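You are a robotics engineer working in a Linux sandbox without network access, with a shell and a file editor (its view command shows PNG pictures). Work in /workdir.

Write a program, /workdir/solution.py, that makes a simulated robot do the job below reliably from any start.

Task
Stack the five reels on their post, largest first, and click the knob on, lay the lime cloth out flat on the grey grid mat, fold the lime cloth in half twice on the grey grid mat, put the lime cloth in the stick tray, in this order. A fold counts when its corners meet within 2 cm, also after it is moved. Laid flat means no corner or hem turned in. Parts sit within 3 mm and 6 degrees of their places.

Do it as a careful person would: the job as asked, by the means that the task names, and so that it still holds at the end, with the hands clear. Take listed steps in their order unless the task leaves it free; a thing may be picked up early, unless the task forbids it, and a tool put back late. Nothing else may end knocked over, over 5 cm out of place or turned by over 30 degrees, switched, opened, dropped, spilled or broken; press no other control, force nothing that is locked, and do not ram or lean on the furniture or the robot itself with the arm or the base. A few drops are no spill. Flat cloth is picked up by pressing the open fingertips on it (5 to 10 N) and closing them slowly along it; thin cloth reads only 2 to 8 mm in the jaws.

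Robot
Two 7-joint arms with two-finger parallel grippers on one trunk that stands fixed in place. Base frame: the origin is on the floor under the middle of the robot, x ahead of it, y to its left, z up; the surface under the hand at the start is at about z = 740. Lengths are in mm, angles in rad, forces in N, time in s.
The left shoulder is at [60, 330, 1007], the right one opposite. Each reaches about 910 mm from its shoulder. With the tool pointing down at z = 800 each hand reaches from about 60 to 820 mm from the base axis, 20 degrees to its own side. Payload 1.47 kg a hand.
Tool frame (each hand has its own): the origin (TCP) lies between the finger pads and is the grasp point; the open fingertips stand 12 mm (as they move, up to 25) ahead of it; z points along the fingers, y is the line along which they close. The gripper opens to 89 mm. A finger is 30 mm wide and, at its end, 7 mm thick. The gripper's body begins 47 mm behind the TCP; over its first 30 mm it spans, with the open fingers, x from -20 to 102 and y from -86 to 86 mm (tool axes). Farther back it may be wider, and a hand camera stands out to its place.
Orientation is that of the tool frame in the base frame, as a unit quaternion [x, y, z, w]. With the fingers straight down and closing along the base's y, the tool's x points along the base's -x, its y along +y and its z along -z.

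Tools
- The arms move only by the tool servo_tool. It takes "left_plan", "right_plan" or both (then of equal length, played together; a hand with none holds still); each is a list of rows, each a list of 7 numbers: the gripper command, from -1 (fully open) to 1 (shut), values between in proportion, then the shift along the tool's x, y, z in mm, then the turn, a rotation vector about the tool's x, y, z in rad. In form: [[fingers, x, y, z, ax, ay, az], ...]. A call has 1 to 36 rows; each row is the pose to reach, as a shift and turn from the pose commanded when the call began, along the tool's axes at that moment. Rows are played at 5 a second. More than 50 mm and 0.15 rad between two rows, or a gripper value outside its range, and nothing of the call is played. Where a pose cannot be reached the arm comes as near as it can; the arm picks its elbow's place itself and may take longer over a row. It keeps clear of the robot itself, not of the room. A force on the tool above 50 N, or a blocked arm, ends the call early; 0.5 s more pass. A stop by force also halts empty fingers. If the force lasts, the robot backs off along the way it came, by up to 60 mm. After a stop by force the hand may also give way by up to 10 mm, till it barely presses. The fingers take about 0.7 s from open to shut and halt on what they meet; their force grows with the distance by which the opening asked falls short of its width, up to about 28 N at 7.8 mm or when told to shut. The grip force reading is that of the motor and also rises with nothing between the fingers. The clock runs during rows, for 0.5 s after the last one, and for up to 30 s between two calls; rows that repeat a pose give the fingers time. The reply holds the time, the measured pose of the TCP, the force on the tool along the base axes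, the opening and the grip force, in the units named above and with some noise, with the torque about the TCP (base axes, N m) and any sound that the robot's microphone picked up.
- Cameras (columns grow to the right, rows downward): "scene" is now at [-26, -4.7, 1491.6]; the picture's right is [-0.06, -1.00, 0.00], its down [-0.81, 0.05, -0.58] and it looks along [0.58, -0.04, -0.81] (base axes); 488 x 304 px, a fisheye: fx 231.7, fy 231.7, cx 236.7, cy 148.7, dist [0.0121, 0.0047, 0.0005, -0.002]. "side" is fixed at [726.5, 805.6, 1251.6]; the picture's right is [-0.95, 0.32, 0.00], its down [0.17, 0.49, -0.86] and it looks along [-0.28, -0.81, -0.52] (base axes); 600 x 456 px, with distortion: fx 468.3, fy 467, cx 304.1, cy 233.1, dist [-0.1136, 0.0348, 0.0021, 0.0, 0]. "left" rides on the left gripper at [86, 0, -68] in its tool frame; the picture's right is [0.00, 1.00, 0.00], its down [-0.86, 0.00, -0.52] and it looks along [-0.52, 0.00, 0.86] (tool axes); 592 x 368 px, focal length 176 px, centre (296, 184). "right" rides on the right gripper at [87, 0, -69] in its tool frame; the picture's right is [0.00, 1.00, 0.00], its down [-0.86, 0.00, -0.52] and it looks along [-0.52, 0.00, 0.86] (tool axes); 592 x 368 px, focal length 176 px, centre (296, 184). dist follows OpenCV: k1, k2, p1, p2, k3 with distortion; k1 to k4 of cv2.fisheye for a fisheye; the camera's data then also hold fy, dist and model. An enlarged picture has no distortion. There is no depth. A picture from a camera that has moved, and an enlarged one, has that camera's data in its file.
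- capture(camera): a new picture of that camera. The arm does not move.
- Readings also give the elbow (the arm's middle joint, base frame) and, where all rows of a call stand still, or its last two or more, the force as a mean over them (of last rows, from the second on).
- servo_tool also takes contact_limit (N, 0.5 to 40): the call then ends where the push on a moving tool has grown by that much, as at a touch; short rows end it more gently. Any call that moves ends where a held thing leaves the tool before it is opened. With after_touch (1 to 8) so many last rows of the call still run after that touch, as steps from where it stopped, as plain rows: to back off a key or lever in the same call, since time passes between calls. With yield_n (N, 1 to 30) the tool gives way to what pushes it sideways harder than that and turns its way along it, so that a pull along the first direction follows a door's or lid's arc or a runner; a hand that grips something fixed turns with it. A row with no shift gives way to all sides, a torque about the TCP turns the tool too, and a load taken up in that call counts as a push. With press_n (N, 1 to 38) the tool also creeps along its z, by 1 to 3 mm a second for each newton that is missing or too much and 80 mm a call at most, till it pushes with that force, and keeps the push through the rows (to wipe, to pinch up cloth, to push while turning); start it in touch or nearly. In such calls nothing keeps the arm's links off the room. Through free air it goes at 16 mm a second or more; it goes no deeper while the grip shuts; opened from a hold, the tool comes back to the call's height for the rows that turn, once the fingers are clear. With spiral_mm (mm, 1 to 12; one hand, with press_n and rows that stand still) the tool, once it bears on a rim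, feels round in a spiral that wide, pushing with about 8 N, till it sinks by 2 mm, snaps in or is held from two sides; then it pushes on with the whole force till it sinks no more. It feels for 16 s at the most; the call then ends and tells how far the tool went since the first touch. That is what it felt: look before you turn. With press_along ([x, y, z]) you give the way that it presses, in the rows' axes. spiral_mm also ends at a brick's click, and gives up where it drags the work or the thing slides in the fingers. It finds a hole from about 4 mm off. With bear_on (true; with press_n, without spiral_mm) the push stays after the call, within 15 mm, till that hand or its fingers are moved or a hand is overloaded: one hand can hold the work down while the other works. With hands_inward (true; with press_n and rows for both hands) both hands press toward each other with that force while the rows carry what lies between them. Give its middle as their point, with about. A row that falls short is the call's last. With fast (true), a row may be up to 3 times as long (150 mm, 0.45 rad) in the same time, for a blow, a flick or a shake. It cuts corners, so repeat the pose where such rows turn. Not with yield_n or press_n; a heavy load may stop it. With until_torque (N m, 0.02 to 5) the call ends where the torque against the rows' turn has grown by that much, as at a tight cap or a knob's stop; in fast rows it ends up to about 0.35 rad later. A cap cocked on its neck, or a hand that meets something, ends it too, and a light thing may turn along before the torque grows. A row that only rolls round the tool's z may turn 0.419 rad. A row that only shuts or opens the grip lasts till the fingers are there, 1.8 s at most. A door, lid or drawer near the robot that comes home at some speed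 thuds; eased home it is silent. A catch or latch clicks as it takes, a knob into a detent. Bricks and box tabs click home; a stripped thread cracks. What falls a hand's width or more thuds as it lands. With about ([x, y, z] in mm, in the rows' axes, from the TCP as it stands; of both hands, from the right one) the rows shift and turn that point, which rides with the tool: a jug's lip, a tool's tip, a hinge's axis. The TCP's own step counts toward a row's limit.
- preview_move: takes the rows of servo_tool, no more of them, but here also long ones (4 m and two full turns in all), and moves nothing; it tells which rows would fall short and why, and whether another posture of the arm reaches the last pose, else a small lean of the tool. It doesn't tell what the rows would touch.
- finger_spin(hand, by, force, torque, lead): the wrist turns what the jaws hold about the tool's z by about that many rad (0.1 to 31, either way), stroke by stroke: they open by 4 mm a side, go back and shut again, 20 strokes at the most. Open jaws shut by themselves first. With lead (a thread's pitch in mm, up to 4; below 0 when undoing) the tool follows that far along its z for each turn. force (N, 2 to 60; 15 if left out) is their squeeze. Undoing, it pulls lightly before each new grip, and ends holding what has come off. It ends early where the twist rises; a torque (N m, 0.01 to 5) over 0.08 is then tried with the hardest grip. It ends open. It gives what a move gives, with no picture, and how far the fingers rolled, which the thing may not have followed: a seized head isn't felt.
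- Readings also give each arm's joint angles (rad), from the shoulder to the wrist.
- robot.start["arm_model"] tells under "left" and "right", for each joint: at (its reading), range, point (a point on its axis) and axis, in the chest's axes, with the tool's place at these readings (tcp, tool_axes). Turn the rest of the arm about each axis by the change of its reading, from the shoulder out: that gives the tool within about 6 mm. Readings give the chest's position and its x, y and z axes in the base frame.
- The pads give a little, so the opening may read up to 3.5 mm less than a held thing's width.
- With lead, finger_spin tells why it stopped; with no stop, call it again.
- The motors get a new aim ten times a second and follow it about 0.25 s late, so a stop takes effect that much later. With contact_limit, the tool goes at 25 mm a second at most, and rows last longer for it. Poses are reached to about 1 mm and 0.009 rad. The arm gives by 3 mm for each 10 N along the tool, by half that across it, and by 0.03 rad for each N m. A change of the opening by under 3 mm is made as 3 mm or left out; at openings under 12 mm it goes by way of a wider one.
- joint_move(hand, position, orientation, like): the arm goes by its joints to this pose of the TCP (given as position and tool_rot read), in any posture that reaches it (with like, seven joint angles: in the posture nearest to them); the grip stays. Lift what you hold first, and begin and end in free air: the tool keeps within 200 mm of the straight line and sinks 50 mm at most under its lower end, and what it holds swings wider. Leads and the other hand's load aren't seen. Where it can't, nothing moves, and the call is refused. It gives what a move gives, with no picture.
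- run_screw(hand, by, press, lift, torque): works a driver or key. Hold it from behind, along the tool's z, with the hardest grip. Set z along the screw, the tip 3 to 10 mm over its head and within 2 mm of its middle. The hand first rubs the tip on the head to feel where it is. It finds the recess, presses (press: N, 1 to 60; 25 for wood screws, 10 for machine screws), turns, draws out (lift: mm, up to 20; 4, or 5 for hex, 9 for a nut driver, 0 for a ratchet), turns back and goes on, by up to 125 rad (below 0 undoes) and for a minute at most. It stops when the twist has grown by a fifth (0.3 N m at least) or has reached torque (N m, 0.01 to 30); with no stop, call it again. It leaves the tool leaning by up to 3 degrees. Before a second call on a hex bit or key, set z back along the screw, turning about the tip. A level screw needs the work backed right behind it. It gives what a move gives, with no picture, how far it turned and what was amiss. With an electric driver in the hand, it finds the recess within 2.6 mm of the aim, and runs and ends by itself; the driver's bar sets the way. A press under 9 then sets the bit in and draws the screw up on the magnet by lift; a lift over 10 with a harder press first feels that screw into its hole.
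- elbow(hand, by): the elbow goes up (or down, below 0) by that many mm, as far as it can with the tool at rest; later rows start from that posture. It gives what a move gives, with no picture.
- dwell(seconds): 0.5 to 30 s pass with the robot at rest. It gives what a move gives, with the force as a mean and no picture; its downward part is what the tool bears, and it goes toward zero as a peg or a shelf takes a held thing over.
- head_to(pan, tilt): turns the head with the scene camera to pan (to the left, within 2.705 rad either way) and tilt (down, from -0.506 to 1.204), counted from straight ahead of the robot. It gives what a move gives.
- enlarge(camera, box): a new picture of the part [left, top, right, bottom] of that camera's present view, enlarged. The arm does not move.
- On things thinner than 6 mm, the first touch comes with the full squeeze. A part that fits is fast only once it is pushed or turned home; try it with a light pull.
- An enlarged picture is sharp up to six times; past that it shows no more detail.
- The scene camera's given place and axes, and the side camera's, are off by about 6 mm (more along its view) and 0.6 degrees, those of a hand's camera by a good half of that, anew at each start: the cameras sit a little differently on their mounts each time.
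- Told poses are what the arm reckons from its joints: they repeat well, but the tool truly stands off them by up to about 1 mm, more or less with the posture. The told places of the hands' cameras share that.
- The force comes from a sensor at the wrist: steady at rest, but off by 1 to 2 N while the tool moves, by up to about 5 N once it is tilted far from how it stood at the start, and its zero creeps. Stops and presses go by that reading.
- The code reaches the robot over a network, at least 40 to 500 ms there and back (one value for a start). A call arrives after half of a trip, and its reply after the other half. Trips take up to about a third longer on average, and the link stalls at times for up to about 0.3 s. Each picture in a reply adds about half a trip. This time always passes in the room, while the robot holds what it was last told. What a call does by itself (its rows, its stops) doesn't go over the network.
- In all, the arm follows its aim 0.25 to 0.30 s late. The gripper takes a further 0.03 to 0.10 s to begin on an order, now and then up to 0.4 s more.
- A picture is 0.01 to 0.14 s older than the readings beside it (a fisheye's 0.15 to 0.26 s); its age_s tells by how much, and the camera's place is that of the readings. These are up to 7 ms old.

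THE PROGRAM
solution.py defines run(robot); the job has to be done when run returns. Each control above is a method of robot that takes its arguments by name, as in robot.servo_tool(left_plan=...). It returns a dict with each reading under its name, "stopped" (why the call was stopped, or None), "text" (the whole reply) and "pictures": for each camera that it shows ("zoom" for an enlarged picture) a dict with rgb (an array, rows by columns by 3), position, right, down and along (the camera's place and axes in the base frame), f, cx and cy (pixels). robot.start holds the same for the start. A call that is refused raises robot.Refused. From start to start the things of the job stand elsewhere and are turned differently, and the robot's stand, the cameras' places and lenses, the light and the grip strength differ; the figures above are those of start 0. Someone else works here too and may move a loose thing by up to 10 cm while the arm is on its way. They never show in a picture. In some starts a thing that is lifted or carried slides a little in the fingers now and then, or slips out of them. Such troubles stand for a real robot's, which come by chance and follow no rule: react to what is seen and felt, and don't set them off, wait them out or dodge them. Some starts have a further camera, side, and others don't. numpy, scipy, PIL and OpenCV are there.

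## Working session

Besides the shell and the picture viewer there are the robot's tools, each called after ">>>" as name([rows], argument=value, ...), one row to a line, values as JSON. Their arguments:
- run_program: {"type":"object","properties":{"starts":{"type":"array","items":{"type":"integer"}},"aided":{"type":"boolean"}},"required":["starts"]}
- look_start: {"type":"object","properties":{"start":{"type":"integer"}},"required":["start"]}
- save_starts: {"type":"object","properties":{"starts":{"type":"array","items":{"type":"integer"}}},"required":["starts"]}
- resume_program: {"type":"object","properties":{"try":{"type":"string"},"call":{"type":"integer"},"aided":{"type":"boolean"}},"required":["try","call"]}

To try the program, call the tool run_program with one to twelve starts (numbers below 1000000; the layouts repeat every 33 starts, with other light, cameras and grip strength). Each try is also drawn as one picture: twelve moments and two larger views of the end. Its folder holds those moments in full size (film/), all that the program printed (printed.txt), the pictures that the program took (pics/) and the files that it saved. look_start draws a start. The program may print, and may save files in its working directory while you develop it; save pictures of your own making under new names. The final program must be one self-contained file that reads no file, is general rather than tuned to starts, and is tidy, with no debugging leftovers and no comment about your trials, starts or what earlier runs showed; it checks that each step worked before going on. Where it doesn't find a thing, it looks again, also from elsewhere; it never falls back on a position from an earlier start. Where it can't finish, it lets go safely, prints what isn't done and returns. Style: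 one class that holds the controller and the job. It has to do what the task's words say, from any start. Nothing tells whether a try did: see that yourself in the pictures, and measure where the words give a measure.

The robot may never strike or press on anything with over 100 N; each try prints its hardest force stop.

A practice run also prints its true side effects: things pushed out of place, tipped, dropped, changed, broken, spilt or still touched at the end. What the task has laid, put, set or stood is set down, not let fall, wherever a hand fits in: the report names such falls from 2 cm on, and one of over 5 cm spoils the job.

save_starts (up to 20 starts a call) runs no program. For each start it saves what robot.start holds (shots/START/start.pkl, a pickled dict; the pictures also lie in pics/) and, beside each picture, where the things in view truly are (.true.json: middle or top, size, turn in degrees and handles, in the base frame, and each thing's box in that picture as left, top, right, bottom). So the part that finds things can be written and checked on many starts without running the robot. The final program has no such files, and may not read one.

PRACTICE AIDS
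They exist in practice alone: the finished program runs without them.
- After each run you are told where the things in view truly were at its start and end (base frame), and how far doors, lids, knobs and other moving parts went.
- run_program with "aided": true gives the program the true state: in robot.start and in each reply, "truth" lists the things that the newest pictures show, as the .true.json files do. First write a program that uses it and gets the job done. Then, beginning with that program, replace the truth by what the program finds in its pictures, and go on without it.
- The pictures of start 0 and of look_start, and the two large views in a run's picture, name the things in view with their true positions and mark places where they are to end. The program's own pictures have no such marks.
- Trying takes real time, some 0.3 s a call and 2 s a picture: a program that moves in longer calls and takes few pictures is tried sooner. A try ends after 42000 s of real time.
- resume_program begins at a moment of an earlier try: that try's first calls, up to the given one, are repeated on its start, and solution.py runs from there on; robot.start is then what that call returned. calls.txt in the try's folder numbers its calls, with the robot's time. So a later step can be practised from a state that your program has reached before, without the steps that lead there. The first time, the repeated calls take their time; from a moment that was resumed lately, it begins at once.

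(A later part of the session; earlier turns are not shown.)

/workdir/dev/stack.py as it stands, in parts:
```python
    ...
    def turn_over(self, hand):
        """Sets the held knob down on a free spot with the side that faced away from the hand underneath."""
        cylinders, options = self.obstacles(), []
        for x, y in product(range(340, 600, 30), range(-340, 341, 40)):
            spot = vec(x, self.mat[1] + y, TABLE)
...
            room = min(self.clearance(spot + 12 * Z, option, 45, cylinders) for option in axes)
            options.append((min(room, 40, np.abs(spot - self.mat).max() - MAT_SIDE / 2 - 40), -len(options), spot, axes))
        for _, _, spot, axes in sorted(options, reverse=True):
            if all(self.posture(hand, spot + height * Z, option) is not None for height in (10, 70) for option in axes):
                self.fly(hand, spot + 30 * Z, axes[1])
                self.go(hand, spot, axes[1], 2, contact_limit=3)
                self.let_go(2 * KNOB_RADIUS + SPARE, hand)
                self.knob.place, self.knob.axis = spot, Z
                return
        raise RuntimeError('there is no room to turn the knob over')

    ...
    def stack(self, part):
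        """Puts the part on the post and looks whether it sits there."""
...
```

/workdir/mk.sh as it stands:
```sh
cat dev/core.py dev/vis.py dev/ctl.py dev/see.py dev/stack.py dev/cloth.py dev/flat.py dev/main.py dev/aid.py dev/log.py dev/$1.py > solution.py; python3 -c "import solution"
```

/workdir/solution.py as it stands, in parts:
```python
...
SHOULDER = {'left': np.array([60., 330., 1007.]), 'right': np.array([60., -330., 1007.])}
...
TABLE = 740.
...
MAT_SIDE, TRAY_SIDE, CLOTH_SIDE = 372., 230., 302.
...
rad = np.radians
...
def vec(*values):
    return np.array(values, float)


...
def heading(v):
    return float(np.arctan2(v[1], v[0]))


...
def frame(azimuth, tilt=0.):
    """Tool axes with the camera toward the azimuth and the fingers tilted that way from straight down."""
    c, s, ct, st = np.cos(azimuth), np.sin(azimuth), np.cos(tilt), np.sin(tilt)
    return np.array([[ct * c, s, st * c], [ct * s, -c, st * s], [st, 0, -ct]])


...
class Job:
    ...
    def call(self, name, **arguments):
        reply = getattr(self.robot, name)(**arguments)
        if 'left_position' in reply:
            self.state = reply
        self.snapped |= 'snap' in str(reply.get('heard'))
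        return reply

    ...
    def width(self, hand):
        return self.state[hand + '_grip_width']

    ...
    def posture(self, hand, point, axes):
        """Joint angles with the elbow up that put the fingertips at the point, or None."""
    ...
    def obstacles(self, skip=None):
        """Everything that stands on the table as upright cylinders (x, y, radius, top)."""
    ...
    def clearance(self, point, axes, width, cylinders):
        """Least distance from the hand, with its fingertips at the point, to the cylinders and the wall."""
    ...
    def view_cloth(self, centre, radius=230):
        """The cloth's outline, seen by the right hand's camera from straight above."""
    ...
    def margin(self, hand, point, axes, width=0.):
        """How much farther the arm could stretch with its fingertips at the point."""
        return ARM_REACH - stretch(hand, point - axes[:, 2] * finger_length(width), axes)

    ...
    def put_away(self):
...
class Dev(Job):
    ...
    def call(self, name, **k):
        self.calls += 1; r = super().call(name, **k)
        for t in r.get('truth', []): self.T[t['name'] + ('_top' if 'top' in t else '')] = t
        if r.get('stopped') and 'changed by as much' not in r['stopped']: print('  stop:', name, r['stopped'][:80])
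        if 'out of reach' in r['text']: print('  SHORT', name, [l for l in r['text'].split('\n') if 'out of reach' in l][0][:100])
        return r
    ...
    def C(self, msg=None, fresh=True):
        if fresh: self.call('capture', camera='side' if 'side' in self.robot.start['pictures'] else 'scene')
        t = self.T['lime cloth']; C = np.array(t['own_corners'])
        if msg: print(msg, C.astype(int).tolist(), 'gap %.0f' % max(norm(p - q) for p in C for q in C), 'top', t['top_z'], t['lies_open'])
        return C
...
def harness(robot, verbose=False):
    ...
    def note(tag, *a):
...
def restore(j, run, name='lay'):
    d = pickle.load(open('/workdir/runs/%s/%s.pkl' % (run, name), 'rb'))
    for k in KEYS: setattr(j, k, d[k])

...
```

```bash
cd /workdir; python3 - <<'E'
s=open('dev/stack.py').read()
a=s.index('        cylinders, options = self.obstacles(), []\n        for x, y in product(range(340'); b=s.index("            if all(self.posture(hand, spot")
s=s[:a]+'''        cylinders, options = self.obstacles(), []
        for x, y in product(range(340, 600, 30), range(-340, 341, 40)):
            spot = vec(x, self.mat[1] + y, TABLE)
            axes = [frame(heading(spot - SHOULDER[hand]), tilt) for tilt in rad([30, -28])]
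            room = min(40, np.abs(spot - self.mat).max() - MAT_SIDE / 2 - 40,
                       *(self.clearance(spot + 12 * Z, option, 45, cylinders) for option in axes))
            options.append((room - .05 * abs(self.margin(hand, spot, axes[1]) - 120), spot, axes))
        for _, spot, axes in sorted(options, key=lambda option: -option[0]):
'''+s[b:]
open('dev/stack.py','w').write(s)
E
tail -22 runs/085_start122/calls.txt | tr '\n' ';'; echo; tail -19 runs/085_start117/calls.txt | head -4 | tr '\n' ';'
cat > dev/e52.py <<'E'

def run(robot):
    j = harness(robot); restore(j, RUN); j.opening = dict(left=18, right=OPEN); j.parked = set()
    j.cloth = j.view_cloth(j.mat + vec(-30, -50, 0), 150); j.note('pack', j.cloth)
    move = j.move; n = []
    def spy(routes, *a, **k):
        if a == (12,) and not n: n.append(1); print('jaws', j.width('left'))
        r = move(routes, *a, **k)
        if a == (12,): j.call('capture', camera='scene'); C = np.array(j.T['lime cloth']['own_corners']); print('jaws', j.width('left'), (C[[0, 3, 2]] - C[1])[:, :2].astype(int).tolist())
        return r
    j.move = spy; j.put_away()
E
cat > tv.sh <<'E'
sh mk.sh e52; sed -i "s/lean, depth = 30, 21/lean, depth = $2, $3/" solution.py; echo "RUN = '$1'" >> solution.py
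E
sh tv.sh 085_start122 30 21
```

```text
234 352.4 s servo_tool;235 356.3 s joint_move;236 359.5 s joint_move;237 361.3 s servo_tool;238 361.4 s enlarge;239 362.6 s servo_tool;240 364.9 s joint_move;241 368.1 s joint_move;242 368.2 s enlarge;243 369.8 s joint_move;244 372.2 s servo_tool;245 373.2 s servo_tool;246 374.6 s servo_tool;247 377.2 s servo_tool;248 381.4 s servo_tool;249 386.9 s servo_tool;250 387.9 s servo_tool;251 389.5 s servo_tool;252 391.1 s servo_tool;253 392.5 s joint_move;254 392.6 s enlarge;255 395.9 s joint_move;
299 438.8 s servo_tool;300 438.9 s enlarge;301 440.0 s servo_tool;302 442.3 s joint_move;
```

```bash
cd /workdir; ls; cat mk.sh final.sh tv.sh; wc -l dev/*.py
```

```text
dev
devonly.py
final.sh
lay.py
mk.sh
mont.py
pics
runs
shots
solution.py
start0
summ.py
tv.sh
cat dev/core.py dev/vis.py dev/ctl.py dev/see.py dev/stack.py dev/cloth.py dev/flat.py dev/main.py dev/aid.py dev/log.py dev/$1.py > solution.py; python3 -c "import solution"
cat dev/core.py dev/vis.py dev/ctl.py dev/see.py dev/stack.py dev/cloth.py dev/flat.py dev/main.py | grep -v 'self\.note(' | sed 's/Refused as why:  # dev/Refused:/' > solution.py; python3 -c "import solution"
sh mk.sh e52; sed -i "s/lean, depth = 30, 21/lean, depth = $2, $3/" solution.py; echo "RUN = '$1'" >> solution.py
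    48 dev/aid.py
   196 dev/base.py
  1090 dev/baseline_069.py
   172 dev/cloth.py
   163 dev/cloth_v1.py
   194 dev/cloth_v2.py
   185 dev/cloth_v3.py
   154 dev/cloth_v4.py
   188 dev/cloth_v5.py
   129 dev/core.py
   220 dev/ctl.py
    37 dev/e1.py
    25 dev/e10.py
     9 dev/e11.py
    30 dev/e12.py
    20 dev/e13.py
    41 dev/e14.py
    18 dev/e15.py
    34 dev/e16.py
    24 dev/e17.py
    16 dev/e18.py
    36 dev/e19.py
    26 dev/e2.py
    25 dev/e20.py
    85 dev/e21.py
    55 dev/e22.py
    46 dev/e23.py
    41 dev/e24.py
    38 dev/e25.py
    38 dev/e26.py
    77 dev/e27.py
   102 dev/e28.py
    92 dev/e29.py
    25 dev/e3.py
    97 dev/e30.py
    92 dev/e31.py
   115 dev/e32.py
    42 dev/e33.py
    29 dev/e34.py
    26 dev/e35.py
    33 dev/e36.py
    31 dev/e37.py
    32 dev/e38.py
    32 dev/e39.py
     9 dev/e4.py
    30 dev/e40.py
    34 dev/e41.py
    27 dev/e42.py
     3 dev/e43.py
    15 dev/e44.py
    12 dev/e45.py
     8 dev/e46.py
    29 dev/e47.py
    11 dev/e48.py
     7 dev/e49.py
    24 dev/e5.py
    39 dev/e50.py
    15 dev/e51.py
    11 dev/e52.py
    32 dev/e6.py
    18 dev/e7.py
    27 dev/e8.py
    20 dev/e9.py
    33 dev/find.py
    16 dev/flat.py
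    16 dev/lib.py
    63 dev/log.py
    70 dev/main.py
    15 dev/offline.py
    19 dev/packs.py
    29 dev/rect.py
    99 dev/see.py
    10 dev/seq.py
   206 dev/stack.py
    18 dev/t.py
   291 dev/vis.py
    77 dev/vis_v1.py
  5541 total
```

```bash
cd /workdir; cat dev/core.py dev/ctl.py
```

```text
"""Stack the reels, click the knob on, fold the lime cloth twice and put it in the tray."""
from functools import partial
from itertools import combinations, product
from types import SimpleNamespace

import cv2
import numpy as np
from scipy import ndimage
from scipy.optimize import least_squares
from scipy.spatial.transform import Rotation

HANDS = ('left', 'right')
SHOULDER = {'left': np.array([60., 330., 1007.]), 'right': np.array([60., -330., 1007.])}
X, Y, Z = np.eye(3)
TABLE = 740.
MAT = TABLE + 2
MAT_SIDE, TRAY_SIDE, CLOTH_SIDE = 372., 230., 302.
REEL_HEIGHT, KNOB_HEIGHT, KNOB_RADIUS = 16., 20., 12.
BASE_RADIUS, BASE_TOP, ROD_RADIUS, ROD_TOP = 40., TABLE + 16, 4.6, TABLE + 108
TRAY_RIM, TRAVEL = TABLE + 24, ROD_TOP + 70
WORKPLACE = np.array([620., -110., TABLE]), (420, 620)
OPEN, PINCH_WIDTH, DRAG_WIDTH, SPARE = 89., 40., 20., 16.
WRIST, ARM_REACH = 247., 638.
rad = np.radians

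WHITE, DARK, GREY, WOOD = (232, 228, 220), (35, 33, 30), (150, 150, 150), (196, 145, 92)
REELS = (('purple reel', 29, (140, 45, 150)), ('orange reel', 25.5, (235, 120, 40)), ('red reel', 22, (225, 52, 66)),
         ('teal reel', 18.5, (70, 175, 165)), ('pink reel', 15, (235, 120, 175)))


def vec(*values):
    return np.array(values, float)


def at(point, z):
    return vec(point[0], point[1], z)


def norm(v):
    return float(np.linalg.norm(v))


def unit(v):
    return v / np.linalg.norm(v)


def heading(v):
    return float(np.arctan2(v[1], v[0]))


def along(angle):
    return vec(np.cos(angle), np.sin(angle), 0)


def wrap(angle):
    return (angle + np.pi) % (2 * np.pi) - np.pi


def turn(axis, angle):
    return cv2.Rodrigues(np.asarray(axis, float) * float(angle))[0]


def frame(azimuth, tilt=0.):
    """Tool axes with the camera toward the azimuth and the fingers tilted that way from straight down."""
    c, s, ct, st = np.cos(azimuth), np.sin(azimuth), np.cos(tilt), np.sin(tilt)
    return np.array([[ct * c, s, st * c], [ct * s, -c, st * s], [st, 0, -ct]])


def finger_length(width):
    """How far the fingertips stand ahead of the TCP at this opening."""
    return float(np.sqrt(55 ** 2 - (width / 2 - 9.035) ** 2) - 30.04)


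def stretch(hand, tcp, axes):
    """Distance that the arm has to span for this pose."""
    wrist = tcp - WRIST * axes[:, 2] - SHOULDER[hand]
    ahead = wrist @ axes[:, 2]
    return float(np.hypot(ahead, norm(wrist - ahead * axes[:, 2]) - 76))


def hand_spheres(width):
    """The gripper, its camera and the wrist as spheres (x, y, z, radius) in the tool frame."""
    tip, half = finger_length(width), width / 2
    spheres = [(86, 0, -68, 20), (65, 0, -100, 10), (-35, 0, -100, 22)]
    spheres += [(0, 0, z, 50) for z in (-125, -165, -205, -245)]
    for side in (-1, 1):
        spheres += [(x, side * (half + 4), tip - 4, 5) for x in (-11, 0, 11)]
        spheres += [(x, side * (half + 7), tip - back, 8) for x in (-8, 8) for back in (16, 30, 44)]
        spheres += [(0, side * (half + 24), -45, 18), (0, side * 12, -70, 22), (0, side * 32, -85, 26)]
    return np.array(spheres, float)


def forward_kinematics(model, joints):
    """Tool pose, joint axes and points on them, in the chest's frame."""
    rotation, shift, axes, points = np.eye(3), np.zeros(3), [], []
    for axis, point, change in zip(np.array(model['axis']), np.array(model['point']), joints - model['at']):
        axes.append(rotation @ axis)
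        points.append(rotation @ point + shift)
        step = turn(unit(axis), change)
        shift = rotation @ (point - step @ point) + shift
        rotation = rotation @ step
    return rotation @ model['tcp'] + shift, rotation @ np.array(model['tool_axes']).T, np.array(axes), np.array(points)


def project(picture, points):
    """Pixel columns and rows of base-frame points."""
    local = (np.asarray(points, float) - picture['position']) @ picture['axes']
    x, y, z = local[..., 0], local[..., 1], local[..., 2]
    if picture.get('model') == 'fisheye':
        radius = np.hypot(x, y) + 1e-9
        angle = np.arctan2(radius, z)
        scale = angle * np.polyval([*picture['dist'][::-1], 1], angle ** 2) / radius
    else:
        scale = 1 / np.maximum(z, 1e-3)
    return picture['cx'] + picture['f'] * x * scale, picture['cy'] + picture['f'] * y * scale


def onto_plane(origin, points, z):
    """Where the rays from the origin through the points meet the height z."""
    rays = np.asarray(points, float) - origin
    return origin + rays * ((z - origin[2]) / rays[..., 2])[..., None]


def sample(picture, points):
    """Colours at a two-dimensional array of base-frame points; NaN outside the picture."""
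    u, v = project(picture, points)
    return cv2.remap(picture['rgb'].astype(np.float32), u.astype(np.float32), v.astype(np.float32),
                     cv2.INTER_LINEAR, borderValue=(np.nan,) * 3)


class Job:
    def __init__(self, robot):
        self.robot = robot
        self.state = robot.start
        self.model = robot.start['arm_model']
        self.chest = np.array(robot.start['chest position'])
        self.opening = {hand: OPEN for hand in HANDS}
        self.mount = {hand: np.zeros(6) for hand in HANDS}
        self.parked = set()
        self.mat = self.tray = self.cloth = self.carried = None
        self.post = SimpleNamespace(name='post', radius=BASE_RADIUS, height=ROD_TOP - TABLE, place=None, likeness=post_likeness)
        self.reels = [SimpleNamespace(name=name, radius=radius, height=REEL_HEIGHT, place=None, axis=Z,
                                      likeness=partial(reel_likeness, radius=radius, colour=colour),
                                      edge=(REEL_HEIGHT, radius - 3.2, np.log(np.divide(WHITE, colour))))
                      for name, radius, colour in REELS]
        self.knob = SimpleNamespace(name='knob', radius=KNOB_RADIUS, height=KNOB_HEIGHT, place=None, axis=Z,
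                                    likeness=knob_likeness, edge=(KNOB_HEIGHT / 2, KNOB_RADIUS, None))
        self.mistaken = []
        self.loose = [*self.reels, self.knob]
        self.stacked = 0
        self.snapped = False

    # ---- arms

    def call(self, name, **arguments):
        reply = getattr(self.robot, name)(**arguments)
        if 'left_position' in reply:
            self.state = reply
        self.snapped |= 'snap' in str(reply.get('heard'))
        return reply

    def tcp(self, hand):
        return np.array(self.state[hand + '_position'], float)

    def axes(self, hand):
        return Rotation.from_quat(self.state[hand + '_tool_rot']).as_matrix()

    def width(self, hand):
        return self.state[hand + '_grip_width']

    def tip(self, hand):
        return self.tcp(hand) + self.axes(hand)[:, 2] * finger_length(self.opening[hand])

    def play(self, paths, **options):
        """Plays equally long lists of (TCP, axes, opening); returns why it was stopped, if it was."""
        self.parked -= set(paths)
        for first in range(0, len(next(iter(paths.values()))), 36):
            plans = {}
            for hand, path in paths.items():
                origin, axes, rows = self.tcp(hand), self.axes(hand), path[first:first + 36]
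                plans[hand + '_plan'] = [
                    [float(np.clip(1 - 2 * width / OPEN, -1, 1)), *((point - origin) @ axes).tolist(),
                     *Rotation.from_matrix(axes.T @ goal).as_rotvec().tolist()] for point, goal, width in rows]
                self.opening[hand] = rows[-1][2]
            stopped = self.call('servo_tool', **plans, **options)['stopped']
            if stopped:
                return stopped
        return None

    def move(self, routes, step=30., **options):
        """Leads the fingertips of one or both hands along lists of (point, axes)."""
        now = {hand: (self.tip(hand), self.axes(hand)) for hand in routes}
        paths = {hand: [] for hand in routes}
        for goals in zip(*routes.values()):
            goals = dict(zip(routes, goals))
            turns = {hand: Rotation.from_matrix(now[hand][1].T @ goals[hand][1]).as_rotvec() for hand in routes}
            count = 1 + int(max(max(norm(goals[h][0] - now[h][0]) / step, norm(turns[h]) / .11) for h in routes))
            for hand, path in paths.items():
                width = self.opening[hand]
                for share in np.arange(1, count + 1) / count:
                    axes = now[hand][1] @ turn(turns[hand], share)
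                    point = now[hand][0] + (goals[hand][0] - now[hand][0]) * share
                    path.append((point - axes[:, 2] * finger_length(width), axes, width))
            now = goals
        return self.play(paths, **options)

    def go(self, hand, point, axes=None, step=30., **options):
        return self.move({hand: [(point, self.axes(hand) if axes is None else axes)]}, step, **options)

    def grip(self, widths, rows=1, **options):
        """Sets the openings with the arms standing still."""
        return self.play({hand: [(self.tcp(hand), self.axes(hand), width)] * rows
                          for hand, width in widths.items()}, **options)

    def posture(self, hand, point, axes):
        """Joint angles with the elbow up that put the fingertips at the point, or None."""
        tcp = point - axes[:, 2] * finger_length(self.opening[hand])
        if stretch(hand, tcp, axes) > ARM_REACH:
            return None
        model, side = self.model[hand], 1 if hand == 'right' else -1
        outward = heading(tcp - WRIST * axes[:, 2] - SHOULDER[hand])
        roll = wrap(outward - np.arctan2(axes[0, 1], -axes[1, 1]))
        joints = vec(side * outward, .4, 0, 1.8, 0, .9 if axes[2, 2] < -.45 else -.4, side * roll)
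        low, high = np.array(model['range']).T + [[.08], [-.08]]
        low[3] = .45
        for _ in range(40):
            place, rotation, joint_axes, points = forward_kinematics(model, joints)
            error = np.r_[(tcp - self.chest - place) / 300, Rotation.from_matrix(axes @ rotation.T).as_rotvec()]
            if norm(error) < 2e-3:
                return joints
            jacobian = np.vstack([np.cross(joint_axes, place - points).T / 300, joint_axes.T])
            jacobian[:, 2] = 0
            change = jacobian.T @ np.linalg.solve(jacobian @ jacobian.T + 1e-3 * np.eye(6), error)
            joints = np.clip(joints + change * min(1, .4 / np.abs(change).max()), low, high)
        return None

    def within_reach(self, hand, point, axes):
        """The point, drawn toward the shoulder as far as the arm's length asks for."""
        inward = unit(at(SHOULDER[hand] - point, 0))
        while stretch(hand, point - axes[:, 2] * finger_length(self.opening[hand]), axes) > ARM_REACH - 4:
            point = point + 3 * inward
        return point

    def rise(self, *hands):
        """Lifts the hands to where they pass over everything."""
        routes = {}
        for hand in hands:
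            tip, axes = self.tip(hand), self.axes(hand)
            if tip[2] < TRAVEL - 15:
                routes[hand] = [(self.within_reach(hand, at(tip, z), axes), axes)
                                for z in (min(tip[2] + 45, TRAVEL), TRAVEL)]
        if routes:
            self.move(routes)

    def fly(self, hand, point, axes):
        """Goes over everything to the point and arrives, if it can, in the posture with the elbow up."""
        self.rise(hand)
        self.parked.discard(hand)
        above = at(point, max(point[2], TRAVEL))
        easier = unit(at(SHOULDER[hand] - point, 0)) * np.sign(250 - self.margin(hand, above, axes)) + Z / 4
        for elbow_up, detour in product((True, False), (0, 60, 130, 200)):
            via = self.within_reach(hand, above + detour * easier, axes)
            joints = self.posture(hand, via, axes)
            if joints is None:
                continue
            try:
                self.call('joint_move', hand=hand, **({'like': joints.tolist()} if elbow_up else {}),
                          position=(via - axes[:, 2] * finger_length(self.opening[hand])).tolist(),
                          orientation=Rotation.from_matrix(axes).as_quat().tolist())
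            except self.robot.Refused:
                self.note('refused', hand, None, via, joints)
                continue
            if detour or point[2] < TRAVEL:
                self.move({hand: [(self.within_reach(hand, goal, axes), axes) for goal in (above, point)]})
            return
        raise RuntimeError('the %s arm finds no way to a pose' % hand)

    def park(self, *hands):
        """Takes the hands to the sides, out of each other's way and out of the head's view."""
        self.rise(*hands)
        for hand in set(hands) - self.parked:
            outward = rad(65 if hand == 'left' else -65)
            self.fly(hand, at(SHOULDER[hand] + 330 * along(outward), 1040), frame(outward))
            self.parked.add(hand)

    def use(self, hand):
        self.park(*(other for other in HANDS if other != hand))

    def obstacles(self, skip=None):
        """Everything that stands on the table as upright cylinders (x, y, radius, top)."""
        cylinders = [(*part.place[:2], part.radius, TABLE + part.height)
                     for part in self.loose if part is not skip and part.place is not None]
        if skip is not self.post:
            cylinders += [(*self.post.place[:2], radius, top) for radius, top in (
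                (BASE_RADIUS, BASE_TOP), (self.reels[0].radius, BASE_TOP + self.stacked * REEL_HEIGHT), (KNOB_RADIUS, ROD_TOP + 12))]
        centre, yaw = self.tray
        for side in yaw + np.arange(4) * np.pi / 2:
            for offset in np.linspace(-110, 110, 19):
                cylinders.append((*(centre + 110 * along(side) + offset * along(side + np.pi / 2))[:2], 7, TABLE + 24))
        return np.array(cylinders)

    def clearance(self, point, axes, width, cylinders):
        """Least distance from the hand, with its fingertips at the point, to the cylinders and the wall."""
        spheres = hand_spheres(width)
        centres = point + (spheres[:, :3] - Z * finger_length(width)) @ axes.T
        beside = np.linalg.norm(centres[:, None, :2] - cylinders[:, :2], axis=2) - cylinders[:, 2]
        above = centres[:, None, 2] - cylinders[:, 3]
        gaps = np.hypot(np.maximum(beside, 0), np.maximum(above, 0)) - spheres[:, 3:]
        return min(gaps.min(), (self.mat[0] + 305 - centres[:, 0] - spheres[:, 3]).min())

    # ---- cameras

    def corrected(self, camera, picture):
        """The picture with its axes as a matrix and, for a hand's camera, with the calibrated mount."""
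        picture = dict(picture, position=np.array(picture['position'], float),
                       axes=np.array([picture['right'], picture['down'], picture['along']], float).T)
        if camera in HANDS:
            tool, mount = self.axes(camera), self.mount[camera]
            picture['position'] += tool @ mount[:3]
            picture['axes'] = turn(tool @ mount[3:], 1) @ picture['axes']
        return picture

    def look(self, camera, point, radius):
        """An enlarged picture of the disc with this radius round the point."""
        if camera == 'scene':
            view = self.head_view
        else:
            view, tool = dict(self.hand_view[camera]), self.axes(camera)
            view.update(position=self.tcp(camera) + tool @ view['position'], axes=tool @ view['axes'])
        u, v = project(view, [point + radius * along(angle) for angle in np.arange(12) * np.pi / 6])
        rows, columns = view['rgb'].shape[:2]
        box = np.clip([u.min(), v.min(), u.max(), v.max()], 0, [columns - 12, rows - 12, columns, rows])
        box[2:] = np.maximum(box[2:], box[:2] + 12)
        reply = self.call('enlarge', camera=camera, box=[int(round(edge)) for edge in box])
        return self.corrected(camera, reply['pictures']['zoom'])

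    def note_hand_cameras(self):
        """Keeps where each hand's camera is told to sit in its tool frame."""
        self.hand_view = {}
        for hand in HANDS:
            view, tool = self.corrected(hand, self.call('capture', camera=hand)['pictures'][hand]), self.axes(hand)
            self.hand_view[hand] = dict(view, position=(view['position'] - self.tcp(hand)) @ tool,
                                        axes=tool.T @ view['axes'])

    def turn_head(self, pan, tilt):
        self.call('head_to', pan=pan, tilt=tilt)
        self.call('dwell', seconds=.5)
        self.head_view = self.corrected('scene', self.call('capture', camera='scene')['pictures']['scene'])
```

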